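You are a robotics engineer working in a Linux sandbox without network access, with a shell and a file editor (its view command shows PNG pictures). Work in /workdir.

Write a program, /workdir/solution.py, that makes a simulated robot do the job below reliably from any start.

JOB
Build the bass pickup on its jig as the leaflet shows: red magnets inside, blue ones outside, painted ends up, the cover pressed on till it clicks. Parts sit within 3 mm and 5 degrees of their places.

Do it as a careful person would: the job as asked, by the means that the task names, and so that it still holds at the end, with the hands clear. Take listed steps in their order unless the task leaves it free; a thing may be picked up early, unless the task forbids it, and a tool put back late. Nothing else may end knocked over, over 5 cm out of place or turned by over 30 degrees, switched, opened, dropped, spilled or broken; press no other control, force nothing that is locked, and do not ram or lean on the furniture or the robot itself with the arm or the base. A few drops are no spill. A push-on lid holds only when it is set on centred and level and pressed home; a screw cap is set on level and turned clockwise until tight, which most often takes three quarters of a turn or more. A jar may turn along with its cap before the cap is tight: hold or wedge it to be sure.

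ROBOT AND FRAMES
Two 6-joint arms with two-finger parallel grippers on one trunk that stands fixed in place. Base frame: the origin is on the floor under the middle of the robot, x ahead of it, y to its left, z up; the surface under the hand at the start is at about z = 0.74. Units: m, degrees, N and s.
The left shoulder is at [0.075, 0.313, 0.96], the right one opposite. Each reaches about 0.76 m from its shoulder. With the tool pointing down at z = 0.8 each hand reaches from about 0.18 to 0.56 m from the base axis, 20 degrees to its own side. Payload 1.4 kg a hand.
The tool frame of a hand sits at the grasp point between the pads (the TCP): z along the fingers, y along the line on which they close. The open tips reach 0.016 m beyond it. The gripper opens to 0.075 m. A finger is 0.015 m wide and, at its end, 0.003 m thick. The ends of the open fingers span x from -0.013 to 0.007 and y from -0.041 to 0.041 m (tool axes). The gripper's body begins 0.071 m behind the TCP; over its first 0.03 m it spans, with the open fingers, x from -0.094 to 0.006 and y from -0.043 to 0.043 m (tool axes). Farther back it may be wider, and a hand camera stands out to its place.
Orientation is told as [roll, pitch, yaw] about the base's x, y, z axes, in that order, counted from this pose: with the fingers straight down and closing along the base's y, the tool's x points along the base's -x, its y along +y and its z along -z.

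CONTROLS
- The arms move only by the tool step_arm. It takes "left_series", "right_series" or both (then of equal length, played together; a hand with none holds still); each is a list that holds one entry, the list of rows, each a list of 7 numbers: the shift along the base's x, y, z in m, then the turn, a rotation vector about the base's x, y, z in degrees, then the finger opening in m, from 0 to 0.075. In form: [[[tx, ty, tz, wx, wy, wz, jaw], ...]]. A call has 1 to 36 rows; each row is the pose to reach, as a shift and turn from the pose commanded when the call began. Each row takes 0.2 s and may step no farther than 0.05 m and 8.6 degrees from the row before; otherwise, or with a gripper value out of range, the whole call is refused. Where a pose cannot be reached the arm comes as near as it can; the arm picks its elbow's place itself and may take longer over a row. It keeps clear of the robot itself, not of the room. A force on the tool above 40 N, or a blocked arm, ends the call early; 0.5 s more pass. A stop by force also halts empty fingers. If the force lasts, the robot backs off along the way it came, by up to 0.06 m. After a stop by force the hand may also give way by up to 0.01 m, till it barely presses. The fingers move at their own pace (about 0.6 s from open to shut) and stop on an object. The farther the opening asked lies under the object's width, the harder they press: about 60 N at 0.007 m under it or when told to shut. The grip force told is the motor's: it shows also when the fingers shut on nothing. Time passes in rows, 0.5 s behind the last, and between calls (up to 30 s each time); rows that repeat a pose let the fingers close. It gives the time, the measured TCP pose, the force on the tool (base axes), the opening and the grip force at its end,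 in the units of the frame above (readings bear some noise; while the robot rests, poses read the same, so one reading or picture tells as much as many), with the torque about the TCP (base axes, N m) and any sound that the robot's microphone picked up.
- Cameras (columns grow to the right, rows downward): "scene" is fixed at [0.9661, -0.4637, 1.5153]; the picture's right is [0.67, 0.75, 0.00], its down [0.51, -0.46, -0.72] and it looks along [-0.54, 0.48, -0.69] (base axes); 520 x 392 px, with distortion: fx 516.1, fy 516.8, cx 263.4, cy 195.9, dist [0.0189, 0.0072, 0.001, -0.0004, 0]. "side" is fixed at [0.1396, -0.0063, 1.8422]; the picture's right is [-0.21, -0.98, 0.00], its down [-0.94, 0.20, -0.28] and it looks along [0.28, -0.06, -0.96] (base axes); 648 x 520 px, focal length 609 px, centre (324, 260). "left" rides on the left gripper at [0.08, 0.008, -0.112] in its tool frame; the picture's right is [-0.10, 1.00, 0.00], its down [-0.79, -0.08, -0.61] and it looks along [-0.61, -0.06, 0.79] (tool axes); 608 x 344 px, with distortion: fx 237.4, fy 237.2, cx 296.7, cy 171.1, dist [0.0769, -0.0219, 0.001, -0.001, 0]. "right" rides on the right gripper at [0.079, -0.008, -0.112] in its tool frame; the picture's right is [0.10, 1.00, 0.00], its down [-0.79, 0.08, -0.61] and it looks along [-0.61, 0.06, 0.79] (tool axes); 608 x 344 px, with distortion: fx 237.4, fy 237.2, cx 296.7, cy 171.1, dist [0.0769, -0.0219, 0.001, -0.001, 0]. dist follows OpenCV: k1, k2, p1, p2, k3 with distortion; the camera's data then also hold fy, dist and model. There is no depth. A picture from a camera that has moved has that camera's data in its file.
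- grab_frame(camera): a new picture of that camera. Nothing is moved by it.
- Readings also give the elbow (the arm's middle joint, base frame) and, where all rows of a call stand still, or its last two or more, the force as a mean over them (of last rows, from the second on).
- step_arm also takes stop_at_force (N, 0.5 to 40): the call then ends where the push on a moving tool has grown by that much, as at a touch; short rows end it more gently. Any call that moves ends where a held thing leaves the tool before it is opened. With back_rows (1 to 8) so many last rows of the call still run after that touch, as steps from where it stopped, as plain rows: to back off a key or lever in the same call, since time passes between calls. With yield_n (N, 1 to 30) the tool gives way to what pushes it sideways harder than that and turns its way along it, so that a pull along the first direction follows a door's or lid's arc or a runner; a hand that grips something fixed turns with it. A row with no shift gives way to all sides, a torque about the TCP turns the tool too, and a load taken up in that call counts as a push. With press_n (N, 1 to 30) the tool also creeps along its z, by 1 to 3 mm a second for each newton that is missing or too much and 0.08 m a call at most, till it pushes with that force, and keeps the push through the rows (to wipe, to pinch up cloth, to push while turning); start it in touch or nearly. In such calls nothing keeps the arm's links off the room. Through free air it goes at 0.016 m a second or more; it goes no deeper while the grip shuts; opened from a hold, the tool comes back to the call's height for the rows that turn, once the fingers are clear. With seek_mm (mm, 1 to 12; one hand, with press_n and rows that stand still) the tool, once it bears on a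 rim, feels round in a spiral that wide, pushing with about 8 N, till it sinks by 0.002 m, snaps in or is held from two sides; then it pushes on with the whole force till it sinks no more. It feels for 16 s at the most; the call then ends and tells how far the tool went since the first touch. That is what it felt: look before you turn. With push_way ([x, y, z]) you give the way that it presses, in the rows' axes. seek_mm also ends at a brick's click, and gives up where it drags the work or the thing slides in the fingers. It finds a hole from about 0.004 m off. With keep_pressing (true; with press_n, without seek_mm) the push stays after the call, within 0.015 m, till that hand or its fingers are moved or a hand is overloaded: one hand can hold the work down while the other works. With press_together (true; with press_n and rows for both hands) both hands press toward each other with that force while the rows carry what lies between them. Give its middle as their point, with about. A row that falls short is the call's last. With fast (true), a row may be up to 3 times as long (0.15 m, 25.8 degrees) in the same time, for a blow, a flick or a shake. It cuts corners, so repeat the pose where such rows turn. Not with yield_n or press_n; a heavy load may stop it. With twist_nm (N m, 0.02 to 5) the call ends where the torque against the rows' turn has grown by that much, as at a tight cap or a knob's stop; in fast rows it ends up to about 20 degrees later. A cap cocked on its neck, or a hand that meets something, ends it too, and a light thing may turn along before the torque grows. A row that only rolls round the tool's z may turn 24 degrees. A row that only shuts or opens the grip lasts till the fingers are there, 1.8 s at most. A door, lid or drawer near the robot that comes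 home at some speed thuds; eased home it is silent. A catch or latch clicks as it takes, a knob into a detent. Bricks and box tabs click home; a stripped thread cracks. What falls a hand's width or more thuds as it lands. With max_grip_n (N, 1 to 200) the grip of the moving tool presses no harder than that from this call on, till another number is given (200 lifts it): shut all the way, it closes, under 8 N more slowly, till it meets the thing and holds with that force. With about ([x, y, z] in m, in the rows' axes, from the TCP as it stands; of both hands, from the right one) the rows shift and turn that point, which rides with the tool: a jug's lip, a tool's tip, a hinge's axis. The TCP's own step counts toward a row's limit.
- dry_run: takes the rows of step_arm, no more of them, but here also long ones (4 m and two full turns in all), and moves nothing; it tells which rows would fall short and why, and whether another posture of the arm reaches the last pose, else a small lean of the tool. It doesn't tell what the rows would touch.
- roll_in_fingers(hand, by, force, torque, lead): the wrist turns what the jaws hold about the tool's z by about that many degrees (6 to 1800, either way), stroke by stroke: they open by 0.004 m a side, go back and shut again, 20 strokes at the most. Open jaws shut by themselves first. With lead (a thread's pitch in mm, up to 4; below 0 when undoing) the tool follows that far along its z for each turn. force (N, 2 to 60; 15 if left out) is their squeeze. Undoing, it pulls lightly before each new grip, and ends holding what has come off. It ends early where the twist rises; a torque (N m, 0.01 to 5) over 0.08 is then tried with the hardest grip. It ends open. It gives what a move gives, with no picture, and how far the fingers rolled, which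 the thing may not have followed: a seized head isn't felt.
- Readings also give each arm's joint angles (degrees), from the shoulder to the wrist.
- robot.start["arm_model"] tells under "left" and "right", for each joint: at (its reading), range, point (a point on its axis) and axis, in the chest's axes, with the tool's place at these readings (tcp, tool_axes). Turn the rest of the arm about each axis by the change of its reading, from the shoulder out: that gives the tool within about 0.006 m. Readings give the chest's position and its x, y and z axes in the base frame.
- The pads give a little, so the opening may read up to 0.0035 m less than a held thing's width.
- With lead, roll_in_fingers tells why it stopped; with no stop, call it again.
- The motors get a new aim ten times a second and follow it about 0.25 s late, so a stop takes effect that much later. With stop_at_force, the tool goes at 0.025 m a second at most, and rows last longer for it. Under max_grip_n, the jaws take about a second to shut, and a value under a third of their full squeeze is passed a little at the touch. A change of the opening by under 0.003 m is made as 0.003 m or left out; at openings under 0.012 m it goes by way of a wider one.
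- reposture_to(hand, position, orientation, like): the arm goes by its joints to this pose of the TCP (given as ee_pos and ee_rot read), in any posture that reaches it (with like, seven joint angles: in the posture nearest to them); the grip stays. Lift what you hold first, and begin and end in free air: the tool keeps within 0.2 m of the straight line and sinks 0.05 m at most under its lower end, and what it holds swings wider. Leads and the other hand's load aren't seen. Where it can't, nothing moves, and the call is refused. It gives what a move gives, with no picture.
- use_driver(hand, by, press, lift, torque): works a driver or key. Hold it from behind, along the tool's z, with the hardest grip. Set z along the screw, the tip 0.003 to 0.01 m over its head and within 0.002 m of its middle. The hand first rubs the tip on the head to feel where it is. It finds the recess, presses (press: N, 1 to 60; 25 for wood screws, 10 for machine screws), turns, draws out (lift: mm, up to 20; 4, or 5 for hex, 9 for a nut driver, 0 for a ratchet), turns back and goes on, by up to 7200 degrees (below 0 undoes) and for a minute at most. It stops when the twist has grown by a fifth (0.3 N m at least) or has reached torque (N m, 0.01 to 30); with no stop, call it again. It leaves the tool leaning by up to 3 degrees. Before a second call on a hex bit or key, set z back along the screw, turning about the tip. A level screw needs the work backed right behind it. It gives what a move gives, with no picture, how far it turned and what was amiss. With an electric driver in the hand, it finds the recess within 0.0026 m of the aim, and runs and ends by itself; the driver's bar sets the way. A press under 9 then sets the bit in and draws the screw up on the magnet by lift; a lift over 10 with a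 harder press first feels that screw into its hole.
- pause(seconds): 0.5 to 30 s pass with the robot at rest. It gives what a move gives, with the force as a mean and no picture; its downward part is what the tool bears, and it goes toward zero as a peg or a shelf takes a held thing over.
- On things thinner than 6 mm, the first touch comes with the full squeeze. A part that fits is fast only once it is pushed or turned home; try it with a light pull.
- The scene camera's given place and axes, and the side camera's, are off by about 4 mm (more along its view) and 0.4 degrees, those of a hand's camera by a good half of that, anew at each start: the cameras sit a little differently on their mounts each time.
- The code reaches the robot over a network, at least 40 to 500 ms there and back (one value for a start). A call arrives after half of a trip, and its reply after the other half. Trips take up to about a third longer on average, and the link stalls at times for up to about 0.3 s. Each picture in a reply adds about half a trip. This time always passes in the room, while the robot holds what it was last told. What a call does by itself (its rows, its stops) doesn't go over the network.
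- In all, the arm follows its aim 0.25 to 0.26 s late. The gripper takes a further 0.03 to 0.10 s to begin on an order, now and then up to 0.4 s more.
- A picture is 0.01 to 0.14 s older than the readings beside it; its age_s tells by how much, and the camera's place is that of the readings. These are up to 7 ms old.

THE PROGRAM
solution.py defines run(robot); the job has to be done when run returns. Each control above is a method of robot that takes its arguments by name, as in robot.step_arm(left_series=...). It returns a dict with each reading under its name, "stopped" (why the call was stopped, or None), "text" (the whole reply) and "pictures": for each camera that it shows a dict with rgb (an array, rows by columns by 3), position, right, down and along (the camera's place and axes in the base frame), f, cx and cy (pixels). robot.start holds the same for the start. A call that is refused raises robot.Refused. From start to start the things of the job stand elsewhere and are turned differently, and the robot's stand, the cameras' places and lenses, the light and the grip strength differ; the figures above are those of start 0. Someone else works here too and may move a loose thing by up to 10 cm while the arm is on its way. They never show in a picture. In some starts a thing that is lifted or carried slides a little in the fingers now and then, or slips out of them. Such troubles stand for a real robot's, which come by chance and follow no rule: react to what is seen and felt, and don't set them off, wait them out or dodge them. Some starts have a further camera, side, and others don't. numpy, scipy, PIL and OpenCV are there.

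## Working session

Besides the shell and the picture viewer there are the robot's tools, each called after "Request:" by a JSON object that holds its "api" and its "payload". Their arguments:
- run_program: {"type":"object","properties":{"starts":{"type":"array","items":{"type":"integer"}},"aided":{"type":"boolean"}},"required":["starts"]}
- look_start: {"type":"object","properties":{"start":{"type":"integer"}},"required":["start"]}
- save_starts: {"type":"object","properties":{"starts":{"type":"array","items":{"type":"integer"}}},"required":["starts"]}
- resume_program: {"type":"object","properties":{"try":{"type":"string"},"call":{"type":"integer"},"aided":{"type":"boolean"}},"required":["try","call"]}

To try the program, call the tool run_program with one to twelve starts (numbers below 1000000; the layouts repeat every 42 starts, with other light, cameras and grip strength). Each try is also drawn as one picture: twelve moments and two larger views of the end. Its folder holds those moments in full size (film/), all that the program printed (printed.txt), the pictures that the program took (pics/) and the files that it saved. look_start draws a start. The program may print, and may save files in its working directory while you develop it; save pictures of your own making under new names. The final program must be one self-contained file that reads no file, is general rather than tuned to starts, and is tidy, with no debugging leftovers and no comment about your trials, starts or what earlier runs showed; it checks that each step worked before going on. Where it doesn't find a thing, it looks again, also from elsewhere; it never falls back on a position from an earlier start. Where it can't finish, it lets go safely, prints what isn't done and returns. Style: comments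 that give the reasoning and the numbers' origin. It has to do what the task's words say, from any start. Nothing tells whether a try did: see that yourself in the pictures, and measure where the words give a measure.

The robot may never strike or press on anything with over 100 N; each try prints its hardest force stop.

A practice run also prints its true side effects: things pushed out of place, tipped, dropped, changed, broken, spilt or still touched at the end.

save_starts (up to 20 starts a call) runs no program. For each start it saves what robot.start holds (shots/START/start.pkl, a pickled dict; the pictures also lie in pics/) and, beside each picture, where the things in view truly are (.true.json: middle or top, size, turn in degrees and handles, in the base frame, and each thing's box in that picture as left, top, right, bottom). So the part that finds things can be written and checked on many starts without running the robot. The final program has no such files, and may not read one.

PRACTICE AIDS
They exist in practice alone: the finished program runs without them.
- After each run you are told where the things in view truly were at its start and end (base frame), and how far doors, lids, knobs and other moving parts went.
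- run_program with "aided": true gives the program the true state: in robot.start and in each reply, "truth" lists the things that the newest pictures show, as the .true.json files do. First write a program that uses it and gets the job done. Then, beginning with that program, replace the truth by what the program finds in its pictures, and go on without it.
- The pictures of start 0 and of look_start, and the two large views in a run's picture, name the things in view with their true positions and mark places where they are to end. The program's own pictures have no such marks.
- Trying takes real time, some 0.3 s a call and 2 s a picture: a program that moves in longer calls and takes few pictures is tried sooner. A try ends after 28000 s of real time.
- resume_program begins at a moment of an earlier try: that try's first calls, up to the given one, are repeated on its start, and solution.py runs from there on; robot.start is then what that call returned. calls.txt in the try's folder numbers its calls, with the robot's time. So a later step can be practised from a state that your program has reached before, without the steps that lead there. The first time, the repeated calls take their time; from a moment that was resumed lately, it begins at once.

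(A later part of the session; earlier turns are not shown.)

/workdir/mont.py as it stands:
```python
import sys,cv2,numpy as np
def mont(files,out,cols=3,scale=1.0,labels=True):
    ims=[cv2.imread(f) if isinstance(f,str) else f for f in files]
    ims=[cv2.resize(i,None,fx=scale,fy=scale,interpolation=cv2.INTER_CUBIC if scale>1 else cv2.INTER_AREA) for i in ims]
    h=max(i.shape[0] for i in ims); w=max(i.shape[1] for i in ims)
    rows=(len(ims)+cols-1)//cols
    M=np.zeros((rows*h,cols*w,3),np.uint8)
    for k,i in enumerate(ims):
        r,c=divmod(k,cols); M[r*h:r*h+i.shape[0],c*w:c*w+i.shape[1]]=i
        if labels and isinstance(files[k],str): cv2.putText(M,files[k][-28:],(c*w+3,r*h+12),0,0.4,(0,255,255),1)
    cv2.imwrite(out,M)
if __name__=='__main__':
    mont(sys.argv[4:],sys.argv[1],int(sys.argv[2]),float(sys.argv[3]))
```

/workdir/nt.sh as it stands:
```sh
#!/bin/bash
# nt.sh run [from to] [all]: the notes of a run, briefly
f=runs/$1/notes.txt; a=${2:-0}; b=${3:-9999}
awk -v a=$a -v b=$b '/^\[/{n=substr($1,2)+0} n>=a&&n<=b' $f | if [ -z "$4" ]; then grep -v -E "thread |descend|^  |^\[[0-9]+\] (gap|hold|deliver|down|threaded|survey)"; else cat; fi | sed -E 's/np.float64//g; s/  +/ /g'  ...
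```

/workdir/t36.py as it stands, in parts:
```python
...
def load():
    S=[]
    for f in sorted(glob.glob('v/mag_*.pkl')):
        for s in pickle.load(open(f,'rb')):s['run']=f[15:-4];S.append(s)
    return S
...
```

Request:
{"api": "run_program", "payload": {"starts": [31,42,43,44,47,51,53,54,56,58,59,60]}}

```text
start 31: the program ran to its end; ended at 804 s after 377 calls; force stops 0; side effects: none; picture: runs/034_start31/film.png
truly, at the start (base frame, m): brass baseplate middle [0.479, 0.318, 0.756], turned -4.0 degrees; copper coil middle [0.592, -0.108, 0.759], turned -70.0 degrees; short magnet middle [0.483, -0.253, 0.752], turned -175.0 degrees; tall magnet middle [0.482, -0.218, 0.753], turned -31.0 degrees; tall magnet middle [0.479, -0.148, 0.753], turned 96.0 degrees; short magnet middle [0.54, -0.1, 0.756], turned -47.0 degrees; top plate middle [0.577, 0.262, 0.759], turned 0.0 degrees; pickup cover middle [0.577, 0.192, 0.76], turned 0.0 degrees; yellow patch plug middle [0.56, -0.336, 0.747], turned 2.0 degrees; yellow patch lead middle [0.58, -0.459, 0.743]; yellow patch plug middle [0.6, -0.336, 0.747], turned 2.0 degrees; red patch plug middle [0.56, 0.435, 0.747], turned -178.0 degrees; blue patch plug middle [0.64, -0.336, 0.747], turned 2.0 degrees; red patch lead middle [0.581, 0.559, 0.743]; blue patch lead middle [0.66, -0.459, 0.743]; red patch plug middle [0.6, 0.435, 0.747], turned -178.0 degrees
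truly, at the end (base frame, m): brass baseplate middle [0.57, 0.05, 0.763], turned 90.0 degrees; copper coil middle [0.569, 0.05, 0.768], turned -90.0 degrees; short magnet middle [0.569, 0.021, 0.773], turned -140.0 degrees; tall magnet middle [0.569, 0.06, 0.774], turned 30.0 degrees; tall magnet middle [0.569, 0.041, 0.774], turned 137.0 degrees; short magnet middle [0.569, 0.08, 0.773], turned -123.0 degrees; top plate middle [0.569, 0.05, 0.777], turned -89.0 degrees; pickup cover middle [0.57, 0.05, 0.771], turned -89.0 degrees; red patch plug middle [0.56, 0.435, 0.747], turned -178.0 degrees; yellow patch plug middle [0.56, -0.336, 0.747], turned 2.0 degrees; yellow patch lead middle [0.58, -0.459, 0.743]; plate board middle [0.57, 0.265, 0.748], turned -90.0 degrees; red patch plug middle [0.6, 0.435, 0.747], turned -178.0 degrees; yellow patch plug middle [0.6, -0.336, 0.747], turned 2.0 degrees; red patch lead middle [0.581, 0.559, 0.743]; green patch plug middle [0.64, 0.435, 0.747], turned -178.0 degrees
truly, parts that move: middle fret slides from 0 (shut) to 2 (open) mm: 0 at the start, 0 to 0 on the way, 0 at the end
The pickup is built and its cover has clicked.
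cpu 110 s, calls 377, t 804.0

start 42: the program ran to its end; ended at 682 s after 353 calls; force stops 0; side effects: none; picture: runs/034_start42/film.png
truly, at the start (base frame, m): brass baseplate middle [0.513, 0.284, 0.764], turned 5.0 degrees; copper coil middle [0.511, -0.307, 0.759], turned -106.0 degrees; short magnet middle [0.524, -0.116, 0.752], turned -8.0 degrees; tall magnet middle [0.49, -0.149, 0.758], turned -90.0 degrees; tall magnet middle [0.473, -0.11, 0.753], turned 113.0 degrees; short magnet middle [0.43, -0.297, 0.752], turned -108.0 degrees; top plate middle [0.519, 0.213, 0.759], turned 5.0 degrees; pickup cover middle [0.484, 0.139, 0.76], turned -23.0 degrees; plate board middle [0.512, 0.215, 0.748], turned -85.0 degrees; red patch plug middle [0.51, 0.385, 0.747], turned -178.0 degrees; yellow patch plug middle [0.51, -0.386, 0.747], turned -85.0 degrees; red patch plug middle [0.55, 0.385, 0.747], turned -178.0 degrees; yellow patch lead middle [0.53, -0.509, 0.743]; yellow patch plug middle [0.55, -0.386, 0.747], turned 2.0 degrees; pickup jig middle [0.52, 0.0, 0.753], turned -90.0 degrees; green patch plug middle [0.59, 0.385, 0.747], turned -178.0 degrees
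truly, at the end (base frame, m): brass baseplate middle [0.52, -0.001, 0.763], turned -90.0 degrees; copper coil middle [0.519, -0.001, 0.768], turned -90.0 degrees; short magnet middle [0.519, -0.03, 0.773], turned 155.0 degrees; tall magnet middle [0.519, 0.009, 0.774], turned -24.0 degrees; tall magnet middle [0.519, -0.01, 0.774], turned -50.0 degrees; short magnet middle [0.519, 0.029, 0.773], turned -15.0 degrees; top plate middle [0.519, -0.001, 0.777], turned -91.0 degrees; pickup cover middle [0.52, -0.001, 0.771], turned -91.0 degrees; yellow patch plug middle [0.51, -0.386, 0.747], turned 2.0 degrees; red patch plug middle [0.51, 0.385, 0.747], turned -178.0 degrees; yellow patch plug middle [0.55, -0.386, 0.747], turned 2.0 degrees; yellow patch lead middle [0.53, -0.509, 0.743]; red patch plug middle [0.55, 0.385, 0.747], turned -178.0 degrees; red patch lead middle [0.531, 0.509, 0.743]; magnet board middle [0.52, -0.215, 0.746], turned -90.0 degrees; plate board middle [0.512, 0.215, 0.748], turned -85.0 degrees
truly, parts that move: middle fret slides from 0 (shut) to 2 (open) mm: 0 at the start, 0 to 0 on the way, 0 at the end
The pickup is built and its cover has clicked.
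cpu 70 s, calls 353, t 682.2

start 43: the program ran to its end; ended at 522 s after 275 calls; force stops 0; side effects: none; picture: runs/034_start43/film.png
truly, at the start (base frame, m): brass baseplate middle [0.381, 0.245, 0.756], turned 137.0 degrees; copper coil middle [0.52, -0.31, 0.759], turned 25.0 degrees; short magnet middle [0.357, -0.311, 0.752], turned 54.0 degrees; tall magnet middle [0.44, -0.199, 0.758], turned -90.0 degrees; tall magnet middle [0.39, -0.258, 0.753], turned -96.0 degrees; short magnet middle [0.476, -0.172, 0.752], turned 94.0 degrees; top plate middle [0.477, 0.162, 0.759], turned 0.0 degrees; pickup cover middle [0.462, 0.102, 0.76], turned -176.0 degrees; magnet board middle [0.47, -0.265, 0.746], turned -90.0 degrees; pickup jig middle [0.47, -0.05, 0.753], turned -90.0 degrees; pickup leaflet middle [0.634, -0.05, 0.883], turned -90.0 degrees; plate board middle [0.47, 0.165, 0.748], turned -90.0 degrees; yellow patch plug middle [0.46, -0.436, 0.747], turned 2.0 degrees; yellow patch plug middle [0.5, -0.436, 0.747], turned 2.0 degrees; blue patch plug middle [0.54, -0.436, 0.747], turned 2.0 degrees; blue patch plug middle [0.58, -0.436, 0.747], turned 2.0 degrees
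truly, at the end (base frame, m): brass baseplate middle [0.469, -0.05, 0.763], turned 90.0 degrees; copper coil middle [0.469, -0.049, 0.768], turned 90.0 degrees; short magnet middle [0.469, -0.02, 0.773], turned -15.0 degrees; tall magnet middle [0.47, -0.059, 0.774], turned -164.0 degrees; tall magnet middle [0.469, -0.04, 0.774], turned -166.0 degrees; short magnet middle [0.469, -0.079, 0.773], turned -44.0 degrees; top plate middle [0.469, -0.05, 0.777], turned -89.0 degrees; pickup cover middle [0.469, -0.05, 0.771], turned 91.0 degrees; red patch plug middle [0.46, 0.335, 0.747], turned -178.0 degrees; red patch lead middle [0.481, 0.459, 0.743]; yellow patch plug middle [0.46, -0.436, 0.747], turned 2.0 degrees; red patch plug middle [0.5, 0.335, 0.747], turned -178.0 degrees; yellow patch plug middle [0.5, -0.436, 0.747], turned 2.0 degrees; magnet board middle [0.47, -0.265, 0.746], turned -90.0 degrees; green patch plug middle [0.54, 0.335, 0.747], turned -178.0 degrees; yellow patch lead middle [0.48, -0.559, 0.743]
truly, parts that move: middle fret slides from 0 (shut) to 2 (open) mm: 0 at the start, 0 to 0 on the way, 0 at the end
The pickup is built and its cover has clicked.
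cpu 63 s, calls 275, t 521.8

start 44: the program ran to its end; ended at 733 s after 363 calls; force stops 0; side effects: none; picture: runs/034_start44/film.png
truly, at the start (base frame, m): brass baseplate middle [0.482, 0.254, 0.756], turned -171.0 degrees; copper coil middle [0.632, -0.342, 0.759], turned 119.0 degrees; short magnet middle [0.479, -0.353, 0.752], turned -163.0 degrees; tall magnet middle [0.478, -0.298, 0.753], turned 131.0 degrees; tall magnet middle [0.487, -0.234, 0.753], turned 35.0 degrees; short magnet middle [0.54, -0.331, 0.756], turned -90.0 degrees; top plate middle [0.569, 0.154, 0.759], turned -3.0 degrees; pickup cover middle [0.565, 0.084, 0.76], turned -3.0 degrees; plate board middle [0.563, 0.158, 0.748], turned -93.0 degrees; pickup jig middle [0.57, -0.05, 0.753], turned -90.0 degrees; magnet board middle [0.57, -0.265, 0.746], turned -90.0 degrees; red patch plug middle [0.56, 0.335, 0.747], turned -178.0 degrees; red patch plug middle [0.6, 0.335, 0.747], turned -178.0 degrees; pickup leaflet middle [0.734, -0.05, 0.883], turned -90.0 degrees
truly, at the end (base frame, m): brass baseplate middle [0.57, -0.051, 0.763], turned 90.0 degrees; copper coil middle [0.569, -0.051, 0.768], turned -90.0 degrees; short magnet middle [0.569, -0.08, 0.773], turned 46.0 degrees; tall magnet middle [0.57, -0.041, 0.774], turned -36.0 degrees; tall magnet middle [0.569, -0.061, 0.774], turned -142.0 degrees; short magnet middle [0.569, -0.022, 0.773], turned 91.0 degrees; top plate middle [0.569, -0.05, 0.777], turned -91.0 degrees; pickup cover middle [0.57, -0.051, 0.771], turned 89.0 degrees; red patch plug middle [0.56, 0.335, 0.747], turned -178.0 degrees; yellow patch plug middle [0.56, -0.436, 0.747], turned 2.0 degrees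; red patch lead middle [0.581, 0.459, 0.743]; red patch plug middle [0.6, 0.335, 0.747], turned -178.0 degrees; magnet board middle [0.57, -0.265, 0.746], turned -90.0 degrees; yellow patch plug middle [0.6, -0.436, 0.747], turned 2.0 degrees; yellow patch lead middle [0.58, -0.559, 0.743]; green patch plug middle [0.64, 0.335, 0.747], turned -178.0 degrees
The pickup is built and its cover has clicked.
cpu 99 s, calls 363, t 733.0

start 47: the program ran to its end; ended at 1345 s after 511 calls; force stops 0; side effects: ms red lead b was pushed out of place; picture: runs/034_start47/film.png
truly, at the start (base frame, m): brass baseplate middle [0.521, 0.178, 0.761], turned 167.0 degrees; copper coil middle [0.379, -0.273, 0.755], turned 38.0 degrees; short magnet middle [0.379, -0.36, 0.746], turned 85.0 degrees; tall magnet middle [0.377, -0.395, 0.753], turned 52.0 degrees; tall magnet middle [0.523, -0.216, 0.753], turned -125.0 degrees; short magnet middle [0.476, -0.41, 0.752], turned 149.0 degrees; top plate middle [0.466, 0.096, 0.759], turned -3.0 degrees; pickup cover middle [0.462, 0.026, 0.76], turned -3.0 degrees; pickup jig middle [0.47, -0.1, 0.753], turned -90.0 degrees; magnet board middle [0.47, -0.315, 0.746], turned -90.0 degrees; red patch lead middle [0.481, 0.409, 0.743]; red patch plug middle [0.46, 0.285, 0.747], turned -178.0 degrees; pickup leaflet middle [0.634, -0.1, 0.883], turned -90.0 degrees; red patch plug middle [0.5, 0.285, 0.747], turned -178.0 degrees; green patch lead middle [0.56, 0.409, 0.743]; green patch plug middle [0.54, 0.285, 0.747], turned -178.0 degrees
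truly, at the end (base frame, m): brass baseplate middle [0.469, -0.101, 0.763], turned 90.0 degrees; copper coil middle [0.469, -0.101, 0.768], turned 90.0 degrees; short magnet middle [0.469, -0.072, 0.773], turned 105.0 degrees; tall magnet middle [0.469, -0.092, 0.774], turned -24.0 degrees; tall magnet middle [0.5, -0.212, 0.746], turned 66.0 degrees; short magnet middle [0.469, -0.131, 0.773], turned 59.0 degrees; top plate middle [0.466, 0.096, 0.759], turned -3.0 degrees; pickup cover middle [0.462, 0.026, 0.76], turned -3.0 degrees; yellow patch plug middle [0.46, -0.486, 0.747], turned 2.0 degrees; magnet board middle [0.47, -0.315, 0.746], turned -90.0 degrees; yellow patch plug middle [0.5, -0.486, 0.747], turned 2.0 degrees; red patch plug middle [0.34, 0.145, 0.747], turned 109.0 degrees; green patch plug middle [0.544, 0.285, 0.747], turned 6.0 degrees; green patch lead middle [0.559, 0.409, 0.743]; blue patch plug middle [0.54, -0.486, 0.747], turned 2.0 degrees; yellow patch lead middle [0.48, -0.609, 0.743]
truly, parts that move: middle fret slides from 0 (shut) to 2 (open) mm: 0 at the start, 0 to 0 on the way, 0 at the end
Setback: the coil is not where it was
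Setback: the red magnet slipped out of the fingers
Setback: the blue magnet is not where it should be
Setback: no hand gets at the red magnet
Setback: no hand gets at the red magnet
Setback: no hand gets at the red magnet
Setback: no hand gets at the red magnet
Setback: no hand gets at the red magnet
Setback: no hand gets at the red magnet
Setback: the fingers did not close on the red magnet
Not done: magnets, top plate, cover
cpu 319 s, calls 511, t 1345.1

start 51: the program ran to its end; ended at 700 s after 301 calls; force stops 0; side effects: none; picture: runs/034_start51/film.png
truly, at the start (base frame, m): brass baseplate middle [0.483, 0.24, 0.763], turned -180.0 degrees; copper coil middle [0.56, -0.351, 0.759], turned -92.0 degrees; short magnet middle [0.511, -0.166, 0.752], turned 36.0 degrees; tall magnet middle [0.447, -0.195, 0.753], turned 107.0 degrees; tall magnet middle [0.431, -0.249, 0.753], turned 107.0 degrees; short magnet middle [0.583, -0.162, 0.752], turned 81.0 degrees; top plate middle [0.527, 0.162, 0.759], turned 0.0 degrees; pickup cover middle [0.432, 0.095, 0.756], turned -89.0 degrees; yellow patch plug middle [0.51, -0.436, 0.747], turned 2.0 degrees; yellow patch lead middle [0.53, -0.559, 0.743]; plate board middle [0.52, 0.165, 0.748], turned -90.0 degrees; yellow patch plug middle [0.55, -0.436, 0.747], turned 2.0 degrees; pickup jig middle [0.52, -0.05, 0.753], turned -90.0 degrees; blue patch plug middle [0.59, -0.436, 0.747], turned 2.0 degrees; blue patch lead middle [0.61, -0.559, 0.743]; blue patch plug middle [0.63, -0.436, 0.747], turned 2.0 degrees
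truly, at the end (base frame, m): brass baseplate middle [0.52, -0.051, 0.763], turned 90.0 degrees; copper coil middle [0.519, -0.051, 0.768], turned 90.0 degrees; short magnet middle [0.519, -0.08, 0.773], turned -115.0 degrees; tall magnet middle [0.519, -0.06, 0.774], turned 32.0 degrees; tall magnet middle [0.519, -0.041, 0.774], turned 29.0 degrees; short magnet middle [0.519, -0.021, 0.773], turned -112.0 degrees; top plate middle [0.52, -0.05, 0.777], turned -90.0 degrees; pickup cover middle [0.52, -0.051, 0.771], turned -90.0 degrees; yellow patch plug middle [0.51, -0.436, 0.747], turned 2.0 degrees; red patch plug middle [0.51, 0.335, 0.747], turned -178.0 degrees; magnet board middle [0.52, -0.265, 0.746], turned -102.0 degrees; yellow patch plug middle [0.55, -0.436, 0.747], turned 2.0 degrees; red patch lead middle [0.531, 0.459, 0.743]; red patch plug middle [0.55, 0.335, 0.747], turned -178.0 degrees; yellow patch lead middle [0.53, -0.559, 0.743]; blue patch plug middle [0.59, -0.436, 0.747], turned 2.0 degrees
truly, parts that move: middle fret slides from 0 (shut) to 2 (open) mm: 0 at the start, 0 to 0 on the way, 0 at the end
The pickup is built and its cover has clicked.
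cpu 65 s, calls 301, t 699.8

start 53: the program ran to its end; ended at 1005 s after 482 calls; force stops 0; side effects: none; picture: runs/034_start53/film.png
truly, at the start (base frame, m): brass baseplate middle [0.584, 0.295, 0.762], turned 106.0 degrees; copper coil middle [0.608, -0.249, 0.759], turned 15.0 degrees; short magnet middle [0.496, -0.261, 0.752], turned -21.0 degrees; tall magnet middle [0.541, -0.115, 0.753], turned -28.0 degrees; tall magnet middle [0.491, -0.18, 0.753], turned -118.0 degrees; short magnet middle [0.514, -0.107, 0.746], turned 155.0 degrees; top plate middle [0.577, 0.211, 0.759], turned 0.0 degrees; pickup cover middle [0.461, 0.25, 0.75], turned -95.0 degrees; red patch plug middle [0.56, 0.385, 0.747], turned -178.0 degrees; red patch lead middle [0.581, 0.509, 0.743]; yellow patch plug middle [0.56, -0.386, 0.747], turned 2.0 degrees; red patch plug middle [0.6, 0.385, 0.747], turned -178.0 degrees; yellow patch lead middle [0.58, -0.509, 0.743]; yellow patch plug middle [0.6, -0.386, 0.747], turned 2.0 degrees; green patch plug middle [0.64, 0.385, 0.747], turned -178.0 degrees; plate board middle [0.57, 0.215, 0.748], turned -90.0 degrees
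truly, at the end (base frame, m): brass baseplate middle [0.57, 0.0, 0.763], turned 90.0 degrees; copper coil middle [0.569, 0.001, 0.768], turned 90.0 degrees; short magnet middle [0.57, 0.029, 0.773], turned 14.0 degrees; tall magnet middle [0.57, 0.01, 0.774], turned -15.0 degrees; tall magnet middle [0.569, -0.009, 0.774], turned -43.0 degrees; short magnet middle [0.57, -0.029, 0.773], turned 135.0 degrees; top plate middle [0.57, 0.0, 0.777], turned -89.0 degrees; pickup cover middle [0.57, 0.0, 0.771], turned 91.0 degrees; yellow patch plug middle [0.56, -0.386, 0.747], turned 2.0 degrees; red patch plug middle [0.56, 0.385, 0.747], turned -178.0 degrees; yellow patch plug middle [0.6, -0.386, 0.747], turned 2.0 degrees; red patch plug middle [0.6, 0.385, 0.747], turned -178.0 degrees; red patch lead middle [0.581, 0.509, 0.743]; yellow patch lead middle [0.58, -0.509, 0.743]; magnet board middle [0.57, -0.215, 0.746], turned -90.0 degrees; plate board middle [0.57, 0.215, 0.748], turned -90.0 degrees
Setback: the fingers did not close on the blue magnet
The pickup is built and its cover has clicked.
cpu 166 s, calls 482, t 1005.0

start 54: the program ran to its end; ended at 544 s after 282 calls; force stops 0; side effects: none; picture: runs/034_start54/film.png
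truly, at the start (base frame, m): brass baseplate middle [0.521, 0.382, 0.76], turned 155.0 degrees; copper coil middle [0.505, -0.115, 0.759], turned -90.0 degrees; short magnet middle [0.378, -0.205, 0.752], turned -126.0 degrees; tall magnet middle [0.378, -0.014, 0.753], turned 141.0 degrees; tall magnet middle [0.521, -0.208, 0.753], turned 63.0 degrees; short magnet middle [0.396, -0.12, 0.752], turned 126.0 degrees; top plate middle [0.467, 0.303, 0.759], turned 3.0 degrees; pickup cover middle [0.45, 0.233, 0.76], turned 7.0 degrees; plate board middle [0.46, 0.306, 0.748], turned -87.0 degrees; pickup jig middle [0.47, 0.1, 0.753], turned -90.0 degrees; pickup leaflet middle [0.634, 0.1, 0.883], turned -90.0 degrees; yellow patch lead middle [0.48, -0.409, 0.743]; red patch plug middle [0.46, 0.485, 0.747], turned -178.0 degrees; yellow patch plug middle [0.46, -0.285, 0.747], turned 2.0 degrees; red patch plug middle [0.5, 0.485, 0.747], turned -178.0 degrees; yellow patch plug middle [0.5, -0.285, 0.747], turned 2.0 degrees
truly, at the end (base frame, m): brass baseplate middle [0.47, 0.1, 0.763], turned 90.0 degrees; copper coil middle [0.471, 0.1, 0.768], turned -90.0 degrees; short magnet middle [0.471, 0.07, 0.773], turned 160.0 degrees; tall magnet middle [0.47, 0.109, 0.774], turned 48.0 degrees; tall magnet middle [0.47, 0.09, 0.774], turned -103.0 degrees; short magnet middle [0.47, 0.129, 0.773], turned -161.0 degrees; top plate middle [0.47, 0.1, 0.777], turned -89.0 degrees; pickup cover middle [0.47, 0.1, 0.771], turned -89.0 degrees; yellow patch lead middle [0.48, -0.409, 0.743]; red patch plug middle [0.46, 0.485, 0.747], turned -178.0 degrees; yellow patch plug middle [0.46, -0.285, 0.747], turned 2.0 degrees; plate board middle [0.46, 0.306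, 0.748], turned -87.0 degrees; red patch plug middle [0.5, 0.485, 0.747], turned -178.0 degrees; yellow patch plug middle [0.5, -0.285, 0.747], turned 2.0 degrees; blue patch plug middle [0.54, -0.285, 0.747], turned 2.0 degrees; green patch plug middle [0.54, 0.485, 0.747], turned -178.0 degrees
The pickup is built and its cover has clicked.
cpu 58 s, calls 282, t 543.9

start 56: the program ran to its end; ended at 720 s after 336 calls; force stops 0; side effects: none; picture: runs/034_start56/film.png
truly, at the start (base frame, m): brass baseplate middle [0.422, 0.027, 0.752], turned -84.0 degrees; copper coil middle [0.518, -0.268, 0.759], turned -81.0 degrees; short magnet middle [0.431, -0.248, 0.752], turned 158.0 degrees; tall magnet middle [0.43, -0.395, 0.753], turned -83.0 degrees; tall magnet middle [0.433, -0.33, 0.753], turned 149.0 degrees; short magnet middle [0.49, -0.381, 0.756], turned -90.0 degrees; top plate middle [0.527, 0.112, 0.759], turned 0.0 degrees; pickup cover middle [0.527, 0.042, 0.76], turned 0.0 degrees; red patch lead middle [0.531, 0.409, 0.743]; red patch plug middle [0.51, 0.285, 0.747], turned -178.0 degrees; yellow patch plug middle [0.51, -0.486, 0.747], turned 2.0 degrees; red patch plug middle [0.55, 0.285, 0.747], turned -178.0 degrees; yellow patch plug middle [0.55, -0.486, 0.747], turned 2.0 degrees; yellow patch lead middle [0.53, -0.609, 0.743]; green patch lead middle [0.61, 0.409, 0.743]; green patch plug middle [0.59, 0.285, 0.747], turned -178.0 degrees
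truly, at the end (base frame, m): brass baseplate middle [0.519, -0.101, 0.763], turned -90.0 degrees; copper coil middle [0.519, -0.101, 0.768], turned 90.0 degrees; short magnet middle [0.519, -0.072, 0.773], turned 75.0 degrees; tall magnet middle [0.519, -0.111, 0.774], turned -165.0 degrees; tall magnet middle [0.519, -0.091, 0.774], turned 75.0 degrees; short magnet middle [0.519, -0.131, 0.773], turned 165.0 degrees; top plate middle [0.519, -0.101, 0.777], turned 90.0 degrees; pickup cover middle [0.519, -0.101, 0.771], turned 89.0 degrees; yellow patch plug middle [0.51, -0.486, 0.747], turned 2.0 degrees; magnet board middle [0.52, -0.315, 0.746], turned -90.0 degrees; red patch plug middle [0.51, 0.285, 0.747], turned -178.0 degrees; red patch lead middle [0.531, 0.409, 0.743]; yellow patch plug middle [0.55, -0.486, 0.747], turned 2.0 degrees; red patch plug middle [0.55, 0.285, 0.747], turned -178.0 degrees; blue patch plug middle [0.59, -0.486, 0.747], turned 2.0 degrees; yellow patch lead middle [0.53, -0.609, 0.743]
truly, parts that move: middle fret slides from 0 (shut) to 2 (open) mm: 0 at the start, 0 to 0 on the way, 0 at the end
Setback: the baseplate is not where it was
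The pickup is built and its cover has clicked.
cpu 100 s, calls 336, t 719.5

start 58: the program ran to its end; ended at 530 s after 267 calls; force stops 0; side effects: none; picture: runs/034_start58/film.png
truly, at the start (base frame, m): brass baseplate middle [0.414, 0.345, 0.762], turned 176.0 degrees; copper coil middle [0.505, -0.165, 0.759], turned -90.0 degrees; short magnet middle [0.51, -0.066, 0.752], turned -34.0 degrees; tall magnet middle [0.394, -0.245, 0.753], turned 160.0 degrees; tall magnet middle [0.44, -0.187, 0.758], turned -90.0 degrees; short magnet middle [0.378, -0.193, 0.752], turned 150.0 degrees; top plate middle [0.451, 0.263, 0.759], turned -5.0 degrees; pickup cover middle [0.445, 0.193, 0.76], turned -5.0 degrees; plate board middle [0.445, 0.266, 0.748], turned -95.0 degrees; magnet board middle [0.47, -0.165, 0.746], turned -90.0 degrees; pickup jig middle [0.47, 0.05, 0.753], turned -90.0 degrees; yellow patch plug middle [0.46, -0.336, 0.747], turned 2.0 degrees; red patch plug middle [0.46, 0.435, 0.747], turned -178.0 degrees; yellow patch plug middle [0.5, -0.336, 0.747], turned 2.0 degrees; red patch plug middle [0.5, 0.435, 0.747], turned -178.0 degrees; pickup leaflet middle [0.634, 0.05, 0.883], turned -90.0 degrees
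truly, at the end (base frame, m): brass baseplate middle [0.47, 0.05, 0.763], turned 90.0 degrees; copper coil middle [0.47, 0.05, 0.768], turned -90.0 degrees; short magnet middle [0.47, 0.02, 0.773], turned 144.0 degrees; tall magnet middle [0.471, 0.06, 0.774], turned 86.0 degrees; tall magnet middle [0.47, 0.04, 0.774], turned 60.0 degrees; short magnet middle [0.471, 0.079, 0.773], turned 151.0 degrees; top plate middle [0.471, 0.05, 0.777], turned -90.0 degrees; pickup cover middle [0.47, 0.05, 0.771], turned -90.0 degrees; yellow patch plug middle [0.46, -0.336, 0.747], turned 2.0 degrees; red patch plug middle [0.46, 0.435, 0.747], turned -178.0 degrees; yellow patch lead middle [0.48, -0.459, 0.743]; plate board middle [0.445, 0.266, 0.748], turned -95.0 degrees; yellow patch plug middle [0.5, -0.336, 0.747], turned 2.0 degrees; red patch plug middle [0.5, 0.435, 0.747], turned -178.0 degrees; blue patch plug middle [0.54, -0.336, 0.747], turned 2.0 degrees; red patch lead middle [0.481, 0.559, 0.743]
truly, parts that move: middle fret slides from 0 (shut) to 2 (open) mm: 0 at the start, 0 to 0 on the way, 0 at the end
The pickup is built and its cover has clicked.
cpu 68 s, calls 267, t 529.5

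start 59: the program ran to its end; ended at 655 s after 331 calls; force stops 0; side effects: none; picture: runs/034_start59/film.png
truly, at the start (base frame, m): brass baseplate middle [0.383, 0.212, 0.759], turned 8.0 degrees; copper coil middle [0.384, -0.348, 0.756], turned 171.0 degrees; short magnet middle [0.505, -0.169, 0.752], turned 52.0 degrees; tall magnet middle [0.383, -0.274, 0.753], turned 68.0 degrees; tall magnet middle [0.39, -0.31, 0.753], turned 12.0 degrees; short magnet middle [0.391, -0.23, 0.752], turned -101.0 degrees; top plate middle [0.46, 0.153, 0.759], turned 4.0 degrees; pickup cover middle [0.465, 0.083, 0.76], turned 4.0 degrees; plate board middle [0.453, 0.155, 0.748], turned -86.0 degrees; pickup jig middle [0.47, -0.05, 0.753], turned -90.0 degrees; red patch plug middle [0.46, 0.335, 0.747], turned -178.0 degrees; magnet board middle [0.47, -0.265, 0.746], turned -90.0 degrees; red patch plug middle [0.5, 0.335, 0.747], turned -178.0 degrees; green patch plug middle [0.54, 0.335, 0.747], turned -178.0 degrees; pickup leaflet middle [0.631, -0.033, 0.883], turned -90.0 degrees; green patch plug middle [0.58, 0.335, 0.747], turned -178.0 degrees
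truly, at the end (base frame, m): brass baseplate middle [0.469, -0.05, 0.763], turned -90.0 degrees; copper coil middle [0.469, -0.05, 0.768], turned -90.0 degrees; short magnet middle [0.47, -0.079, 0.773], turned -95.0 degrees; tall magnet middle [0.469, -0.04, 0.774], turned -5.0 degrees; tall magnet middle [0.469, -0.059, 0.774], turned -63.0 degrees; short magnet middle [0.469, -0.02, 0.773], turned 16.0 degrees; top plate middle [0.47, -0.05, 0.777], turned -90.0 degrees; pickup cover middle [0.469, -0.05, 0.771], turned -90.0 degrees; red patch plug middle [0.46, 0.335, 0.747], turned -178.0 degrees; yellow patch plug middle [0.46, -0.436, 0.747], turned 2.0 degrees; red patch lead middle [0.481, 0.459, 0.743]; red patch plug middle [0.5, 0.335, 0.747], turned -178.0 degrees; yellow patch plug middle [0.5, -0.436, 0.747], turned 2.0 degrees; magnet board middle [0.47, -0.265, 0.746], turned -90.0 degrees; green patch plug middle [0.54, 0.335, 0.747], turned -178.0 degrees; yellow patch lead middle [0.48, -0.559, 0.743]
truly, parts that move: middle fret slides from 0 (shut) to 2 (open) mm: 0 at the start, 0 to 0 on the way, 0 at the end
Setback: the blue magnet is not where it was
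The pickup is built and its cover has clicked.
cpu 88 s, calls 331, t 654.9

start 60: the program ran to its end; ended at 647 s after 306 calls; force stops 0; side effects: none; picture: runs/034_start60/film.png
truly, at the start (base frame, m): brass baseplate middle [0.583, 0.208, 0.76], turned -171.0 degrees; copper coil middle [0.48, -0.236, 0.759], turned -14.0 degrees; short magnet middle [0.443, -0.293, 0.752], turned 56.0 degrees; tall magnet middle [0.525, -0.169, 0.753], turned -176.0 degrees; tall magnet middle [0.428, -0.328, 0.753], turned 10.0 degrees; short magnet middle [0.49, -0.331, 0.756], turned -90.0 degrees; top plate middle [0.527, 0.162, 0.759], turned 0.0 degrees; pickup cover middle [0.426, 0.246, 0.75], turned -90.0 degrees; pickup jig middle [0.52, -0.05, 0.753], turned -90.0 degrees; plate board middle [0.52, 0.165, 0.748], turned -90.0 degrees; yellow patch plug middle [0.51, -0.436, 0.747], turned 2.0 degrees; yellow patch lead middle [0.53, -0.559, 0.743]; yellow patch plug middle [0.55, -0.436, 0.747], turned 2.0 degrees; blue patch plug middle [0.59, -0.436, 0.747], turned 2.0 degrees; magnet board middle [0.52, -0.265, 0.746], turned -90.0 degrees; pickup leaflet middle [0.684, -0.05, 0.883], turned -90.0 degrees
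truly, at the end (base frame, m): brass baseplate middle [0.52, -0.05, 0.763], turned 90.0 degrees; copper coil middle [0.519, -0.049, 0.768], turned 90.0 degrees; short magnet middle [0.519, -0.079, 0.773], turned -166.0 degrees; tall magnet middle [0.519, -0.059, 0.774], turned -138.0 degrees; tall magnet middle [0.519, -0.04, 0.774], turned 93.0 degrees; short magnet middle [0.519, -0.021, 0.773], turned -15.0 degrees; top plate middle [0.519, -0.049, 0.777], turned -90.0 degrees; pickup cover middle [0.52, -0.05, 0.771], turned -91.0 degrees; red patch plug middle [0.51, 0.335, 0.747], turned -178.0 degrees; yellow patch plug middle [0.51, -0.436, 0.747], turned 2.0 degrees; red patch lead middle [0.531, 0.459, 0.743]; red patch plug middle [0.55, 0.335, 0.747], turned -178.0 degrees; yellow patch plug middle [0.55, -0.436, 0.747], turned 2.0 degrees; magnet board middle [0.52, -0.265, 0.746], turned -90.0 degrees; yellow patch lead middle [0.53, -0.559, 0.743]; green patch plug middle [0.59, 0.335, 0.747], turned -178.0 degrees
The pickup is built and its cover has clicked.
cpu 79 s, calls 306, t 647.0
```

```bash
cd /workdir && ./nt.sh 034_start47 | cut -c1-170 | grep -v -E "descend|thread |gap|hold" | sed -n 1,200p
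```

```text
[15] route baseplate left c4.6 lean-24 x-18 z3.5 yaw-12
[41] left baseplate 0.07 -0.11 0.33
[41] route coil right c0.0 lean-0 x-10 z3.0 yaw37
[45] TROUBLE the coil is not where it was
[62] route coil right c3.4 lean8 x-18 z4.0 yaw67
[94] left coil 0.18 0.22 0.64
[94] route red magnet right c0.0 lean4 x-0 z15.5 yaw0
[120] left red magnet 0.43 -1.29 0.49
[120] route red magnet right c0.0 lean4 x-0 z15.5 yaw75
[134] !! stopped in row 13 (right hand): the held thing left the tool; the commanded pose is now the measured one | []
[134] TROUBLE the red magnet slipped out of the fingers
[185] route blue magnet right c1.8 lean4 x-0 z12.5 yaw0
[217] left blue magnet 0.57 -1.17 0.48
[217] route blue magnet right c6.1 lean0 x-13 z0.8 yaw-5 ->rest [330.00 -60.00]
[237] TROUBLE the blue magnet is not where it should be
[251] route blue magnet right c2.4 lean36 x6 z5.2 yaw-46 ->rest [330.00 -57.00]
[272] left blue magnet [327.08 -66.18 737.96]
[272] route blue magnet left c1.6 lean16 x-1 z12.7 yaw15
[321] left blue magnet 0.19 -1.14 0.43
[321] route red magnet left c1000001.1 lean32 x-1 z4.8 yaw-26 ->rest [330.00 -63.00]
[321] TROUBLE no hand gets at the red magnet
[335] route red magnet left c1000002.7 lean28 x-3 z4.3 yaw-26 ->rest [332.00 -62.00]
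[335] TROUBLE no hand gets at the red magnet
[349] route red magnet right c1000002.0 lean-40 x-1 z5.6 yaw154 ->rest [ 330.00 -143.00]
[349] TROUBLE no hand gets at the red magnet
[363] route red magnet right c1000003.7 lean32 x-1 z4.8 yaw-28 ->rest [ 332.00 -142.00]
[363] TROUBLE no hand gets at the red magnet
[409] route red magnet right c1000005.3 lean36 x4 z5.2 yaw-25 ->rest [332.00 -58.00]
[409] TROUBLE no hand gets at the red magnet
[423] route red magnet right c1000004.5 lean-44 x-2 z6.0 yaw147 ->rest [328.00 -58.00]
[423] TROUBLE no hand gets at the red magnet
[469] route red magnet left c4.3 lean-44 x-2 z6.0 yaw-86 ->rest [308.00 18.00]
[496] left red magnet [298.87 10.59 743.87]
[496] route red magnet right c6.2 lean24 x-1 z17.2 yaw120
[506] TROUBLE the fingers did not close on the red magnet
```

View /workdir/runs/034_start47/film.png

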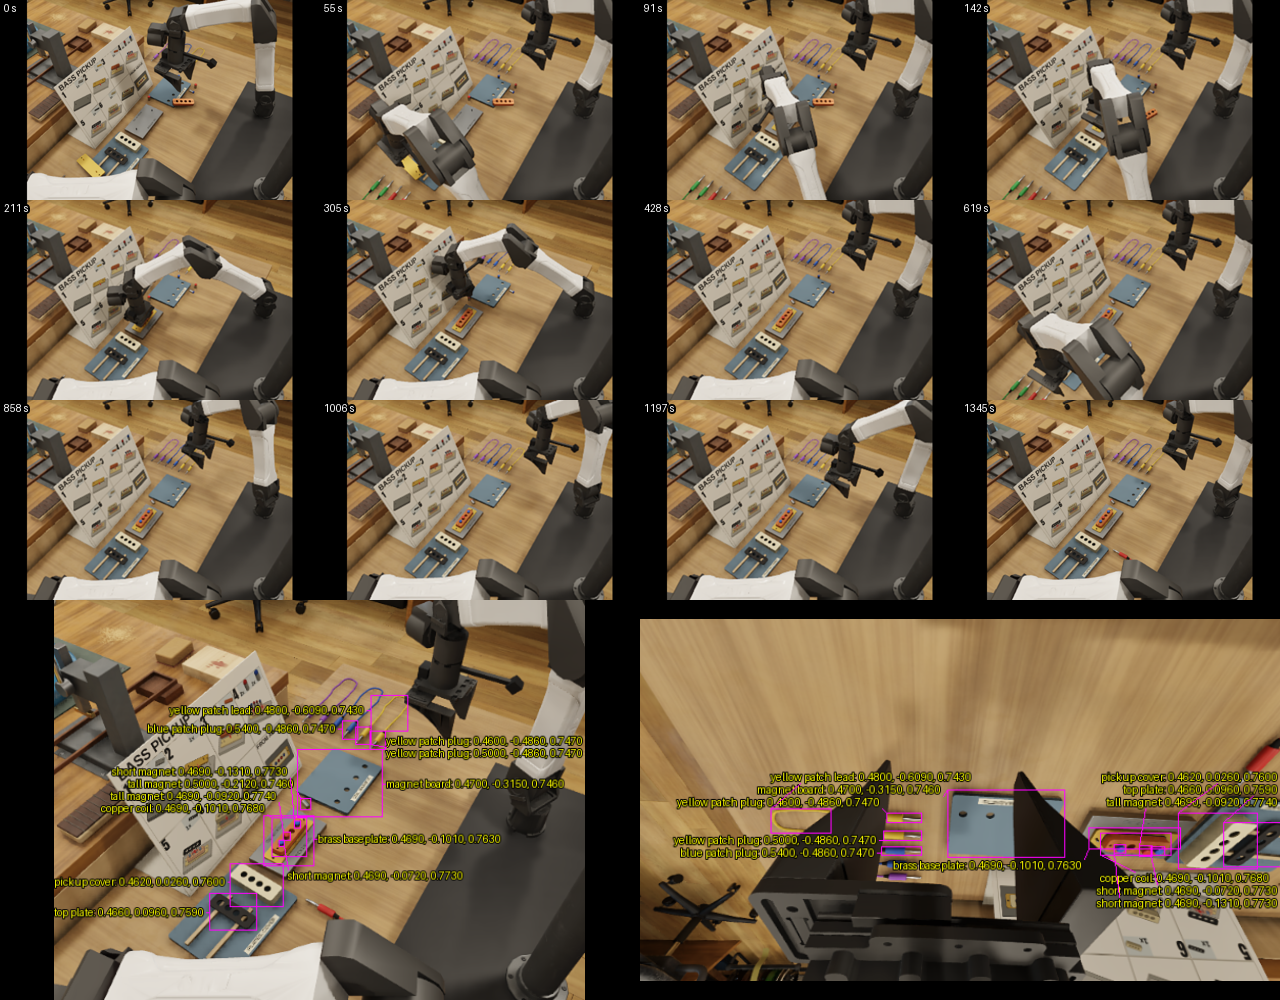

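```bash
cd /workdir && grep -A12 "survey" runs/034_start47/notes.txt | grep -E "survey|red magnet" | cut -c1-120; cat nt.sh; cat replay.py; cat fc.py
```

```text
[15] survey 
  red magnet [ 374.20 -393.50  740.00] 0 0 
  red magnet [ 518.30 -215.30  740.00] 0 0 
[62] survey 
  red magnet [ 372.90 -391.20  740.00] 0 0 
  red magnet [ 516.80 -212.30  740.00] 0 0 
[153] survey 
  red magnet [466.70 -84.80 761.20] -89 0 
[167] survey 
  red magnet [466.60 -84.70 761.20] -89 0 
[185] survey 
  red magnet [466.60 -84.60 761.20] -89 0 
  red magnet [ 497.60 -207.10  740.00] 156 0 
[251] survey 
  red magnet [466.40 -84.60 761.40] -89 0 
  red magnet [ 497.30 -207.00  739.90] 154 0 
[335] survey 
  red magnet [466.30 -85.10 761.10] -89 0 
  red magnet [ 497.40 -207.20  740.00] 154 0 
[335] route red magnet left c1000002.7 lean28 x-3 z4.3 yaw-26 ->rest [332.00 -62.00]
[349] survey 
  red magnet [466.20 -85.10 761.10] -89 0 
  red magnet [ 497.10 -207.30  739.90] 154 0 
[349] route red magnet right c1000002.0 lean-40 x-1 z5.6 yaw154 ->rest [ 330.00 -143.00]
[363] survey 
  red magnet [466.00 -85.20 761.10] -89 0 
  red magnet [ 497.20 -207.30  739.80] 152 0 
[363] route red magnet right c1000003.7 lean32 x-1 z4.8 yaw-28 ->rest [ 332.00 -142.00]
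[377] survey 
  red magnet [465.90 -85.20 761.10] -89 0 
[391] survey 
  red magnet [465.80 -85.20 761.10] -89 0 
[409] survey 
  red magnet [465.80 -85.20 761.10] -89 0 
  red magnet [ 497.00 -207.30  739.90] 155 0 
[409] route red magnet right c1000005.3 lean36 x4 z5.2 yaw-25 ->rest [332.00 -58.00]
[423] survey 
  red magnet [465.70 -85.20 761.10] -89 0 
  red magnet [ 496.50 -207.70  739.90] 147 0 
[423] route red magnet right c1000004.5 lean-44 x-2 z6.0 yaw147 ->rest [328.00 -58.00]
[437] survey 
  red magnet [465.60 -85.30 761.10] -89 0 
[451] survey 
  red magnet [465.60 -85.30 761.10] -89 0 
[469] survey 
  red magnet [465.60 -85.20 761.10] -89 1 
  red magnet [450.50 305.90 739.90] -86 0 
[469] route red magnet left c4.3 lean-44 x-2 z6.0 yaw-86 ->rest [308.00  18.00]
#!/bin/bash
# nt.sh run [from to] [all]: the notes of a run, briefly
f=runs/$1/notes.txt; a=${2:-0}; b=${3:-9999}
awk -v a=$a -v b=$b '/^\[/{n=substr($1,2)+0} n>=a&&n<=b' $f | if [ -z "$4" ]; then grep -v -E "thread |descend|^  |^\[[0-9]+\] (gap|hold|deliver|down|threaded|survey)"; else cat; fi | sed -E 's/np.float64//g; s/  +/ /g' | cut -c1-150
"""replay(run): runs the run's own solution.py (or the present src) against its log, keeping all views"""
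import sys,glob,pickle,os,cv2
def replay(run,current=False,upto=10**9,quiet=True,hook=None,keep=()):
    d=sorted(glob.glob(f'/workdir/runs/{run}*'))[0];L=pickle.load(open(d+'/log.pkl','rb'));g={'__name__':'sol'}
    src=''.join(open(f).read() for f in sorted(glob.glob('/workdir/src/[0-9]*.py'))+['/workdir/devwrap.py']) if current else open(d+'/solution.py').read()
    exec(compile(src,'sol','exec'),g);g['DRAW']=False;g['_STATE']['replay']=True
    if quiet:g['print']=lambda *a,**k:None
    def unpack(r):
        r=dict(r);r['pictures']={c:dict(p,rgb=cv2.imdecode(p['rgb'],1)) for c,p in r['pictures'].items()};return r
    class End(BaseException):pass
    class R:
        start=unpack(L[0][2]);k=0;Refused=type('Refused',(Exception,),{})
        def __getattr__(s,n):
            def call(**kw):
                R.k+=1
                if R.k>=len(L) or R.k>upto or L[R.k][0]!=n:raise End()
                return unpack(L[R.k][2])
            return call
    V={};ol=g['Arm'].look
    def look(self):
        v=ol(self);v.arm=self
        if R.k in keep:V[R.k]=v
        return v
    g['Arm'].look=look
    oi=g['Builder'].__init__
    def init(self,r):g['builder']=self;oi(self,r)
    g['Builder'].__init__=init
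    if hook:hook(g)
    try:g['run'](R())
    except End:pass
    g['V']=V;g['L']=L;g['k']=R.k
    return g
"""fc.py run cols zoom call:x0,y0,x1,y1 ... -> v/m.png (crops of the annotated pictures; box in raw pixels)"""
import sys,glob,cv2
from mont import mont
d=sorted(glob.glob(f'/workdir/runs/{sys.argv[1]}*'))[0];ims=[];z=float(sys.argv[3]);box=None
for a in sys.argv[4:]:
    k=a.split(':')[0];box=list(map(int,a.split(':')[1].split(','))) if ':' in a else box
    k=str(min(int(f[-7:-4]) for f in glob.glob(d+'/fits/*') if int(f[-7:-4])>=int(k)));im=cv2.imread(f'{d}/fits/{int(k):03d}.jpg')
    if box:im=im[2*box[1]:2*box[3],2*box[0]:2*box[2]]
    im=cv2.resize(im,None,fx=z/2,fy=z/2,interpolation=cv2.INTER_CUBIC if z>2 else cv2.INTER_AREA);cv2.putText(im,k,(2,im.shape[0]-4),0,.45,(0,255,255),1);ims.append(im)
mont(ims,'v/m.png',int(sys.argv[2]),1)
```

```bash
cd /workdir && ./nt.sh 034_start47 94 135 a | cut -c1-200; ./nt.sh 034_start47 185 275 a | cut -c1-200 | grep -v "^  "; python3 - <<'E'
import pickle
L=pickle.load(open('/workdir/runs/034_start47/log.pkl','rb'))
print([k for k,l in enumerate(L) if l[0]=='grab_frame' and 130<k<190])
E
```

```text
[94] left coil 0.18 0.22 0.64
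[94] route red magnet right c0.0 lean4 x-0 z15.5 yaw0
[100] descend red magnet [ 0.34 -0.55 -0.55] -0.55
[101] gap 10.50
[103] hold [ 0.09 -0.01 0.10 -0.03 -0.23 -0.00]
[103] deliver 0.00 5.50 0.00
[107] thread [-1.38 -0.46 5.72 0.08 -0.10 0.15] [ 0.00 0.77 0.00 -0.59 0.42 0.00]
[109] thread [-1.55 1.11 5.97 0.44 -0.19 0.15] [ 0.00 0.80 0.00 -0.27 0.43 0.00]
[111] thread [-0.40 2.66 5.56 0.77 -0.57 0.15] [0.00 0.79 0.00 0.03 0.06 0.00]
[113] thread [-0.09 -0.13 -1.95 -0.08 -0.61 0.12] [ 0.00 -0.00 0.00 -0.02 0.03 0.00]
[115] thread [ 0.97 -1.13 -9.65 -0.65 -1.10 -0.27] [ 0.00 0.04 0.00 -0.29 -0.25 0.00]
[115] threaded
[120] left red magnet 0.43 -1.29 0.49
[120] route red magnet right c0.0 lean4 x-0 z15.5 yaw75
[126] descend red magnet [3.68 1.15 4.90] -3.34
[130] descend red magnet [-1.06 -0.30 -1.43] 0.95
[131] gap 10.60
[133] hold [ 1.01 0.02 0.32 -0.15 0.03 0.00]
[133] deliver 0.00 5.50 0.00
[134] !! stopped in row 13 (right hand): the held thing left the tool; the commanded pose is now the measured one | []
[134] TROUBLE the red magnet slipped out of the fingers
[185] survey 
 jig [466.70 -94.10 740.00] -89 0 
 plate board [454.20 105.90 740.00] -93 0 
 magnet board [ 468.40 -309.30 740.00] -89 0 
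 baseplate [466.60 -94.60 756.00] -89 0 
 coil [466.80 -94.40 761.20] -89 0 
 top plate [460.50 102.90 757.00] 177 0 
 cover [457.20 32.90 749.60] 177 0 
 blue magnet [ 360.90 -354.00 740.10] 175 0 
 red magnet [466.60 -84.60 761.20] -89 0 
 red magnet [ 497.60 -207.10 740.00] 156 0 
 blue magnet [ 477.60 -404.80 740.00] 0 0
[185] route blue magnet right c1.8 lean4 x-0 z12.5 yaw0
[193] descend blue magnet [-2.74 0.50 -0.26] 0.49
[197] descend blue magnet [1.63 0.57 0.50] 0.56
[198] gap 10.60
[200] hold [-0.33 0.01 -0.06 -0.15 -0.23 -0.00]
[200] deliver 0.00 5.50 0.00
[204] thread [ 0.20 0.40 4.85 -0.13 -0.44 0.08] [ 0.00 0.76 0.00 -0.44 -0.07 0.00]
[206] thread [-0.27 1.85 5.00 0.18 -0.47 0.09] [ 0.00 0.76 0.00 -0.12 -0.05 0.00]
[208] thread [-0.27 1.90 4.89 0.17 -0.47 0.09] [ 0.00 0.74 0.00 -0.10 -0.06 0.00]
[210] thread [ 0.37 -0.46 -2.26 -0.67 -0.71 0.05] [ 0.00 0.01 0.00 -0.13 -0.07 0.00]
[212] thread [ 1.02 -0.71 -10.00 -1.04 -1.03 -0.01] [ 0.00 0.04 0.00 -0.24 -0.23 0.00]
[212] threaded
[217] left blue magnet 0.57 -1.17 0.48
[217] route blue magnet right c6.1 lean0 x-13 z0.8 yaw-5 ->rest [330.00 -60.00]
[223] descend blue magnet [-2.00 -0.88 -1.40] -1.03
[224] gap 10.60
[226] hold [-0.00 -0.00 0.00 0.00 0.00 -0.00]
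[226] deliver 0.00 0.50
[231] down [328.18 -61.76 741.38] 0.45
[237] TROUBLE the blue magnet is not where it should be
[251] survey 
 jig [466.90 -93.90 740.00] -89 0 
 plate board [454.20 105.90 740.00] -93 0 
 magnet board [ 468.90 -309.30 740.00] -89 0 
 baseplate [466.70 -94.40 756.00] -89 0 
 coil [466.50 -94.40 761.40] -89 0 
 top plate [460.40 102.90 757.30] 177 1 
 cover [457.10 33.00 749.60] 177 0 
 blue magnet [316.00 -50.90 740.10] 134 0 
 red magnet [466.40 -84.60 761.40] -89 0 
 red magnet [ 497.30 -207.00 739.90] 154 0 
 blue magnet [ 466.90 -123.60 761.40] -89 0
[251] route blue magnet right c2.4 lean36 x6 z5.2 yaw-46 ->rest [330.00 -57.00]
[259] descend blue magnet [-0.10 0.36 -1.73] 0.20
[260] gap 10.60
[262] hold [-0.00 0.00 0.00 -0.00 0.00 0.00]
[262] deliver 0.00 0.50
[267] down [327.91 -58.35 749.31] 75.98
[272] left blue magnet [327.08 -66.18 737.96]
[272] route blue magnet left c1.6 lean16 x-1 z12.7 yaw15
[133, 141, 143, 145, 149, 151, 153, 155, 157, 159, 163, 165, 167, 169, 171, 173, 175, 179, 181, 183, 185, 189]
```

```bash
cd /workdir && python3 - <<'E'
import pickle,cv2,numpy as np
from mont import mont
L=pickle.load(open('/workdir/runs/034_start47/log.pkl','rb'))
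ims=[]
for k in [141,143,145,149,155,163,169,171,179,181]:
    p=list(L[k][2]['pictures'].values())[0];im=cv2.imdecode(p['rgb'],1)[...,::-1].copy();cv2.putText(im,str(k),(4,20),0,.6,(0,255,255),2);ims.append(im)
mont(ims,'v/m.png',3,1)
E
```

```text
(no output)
```

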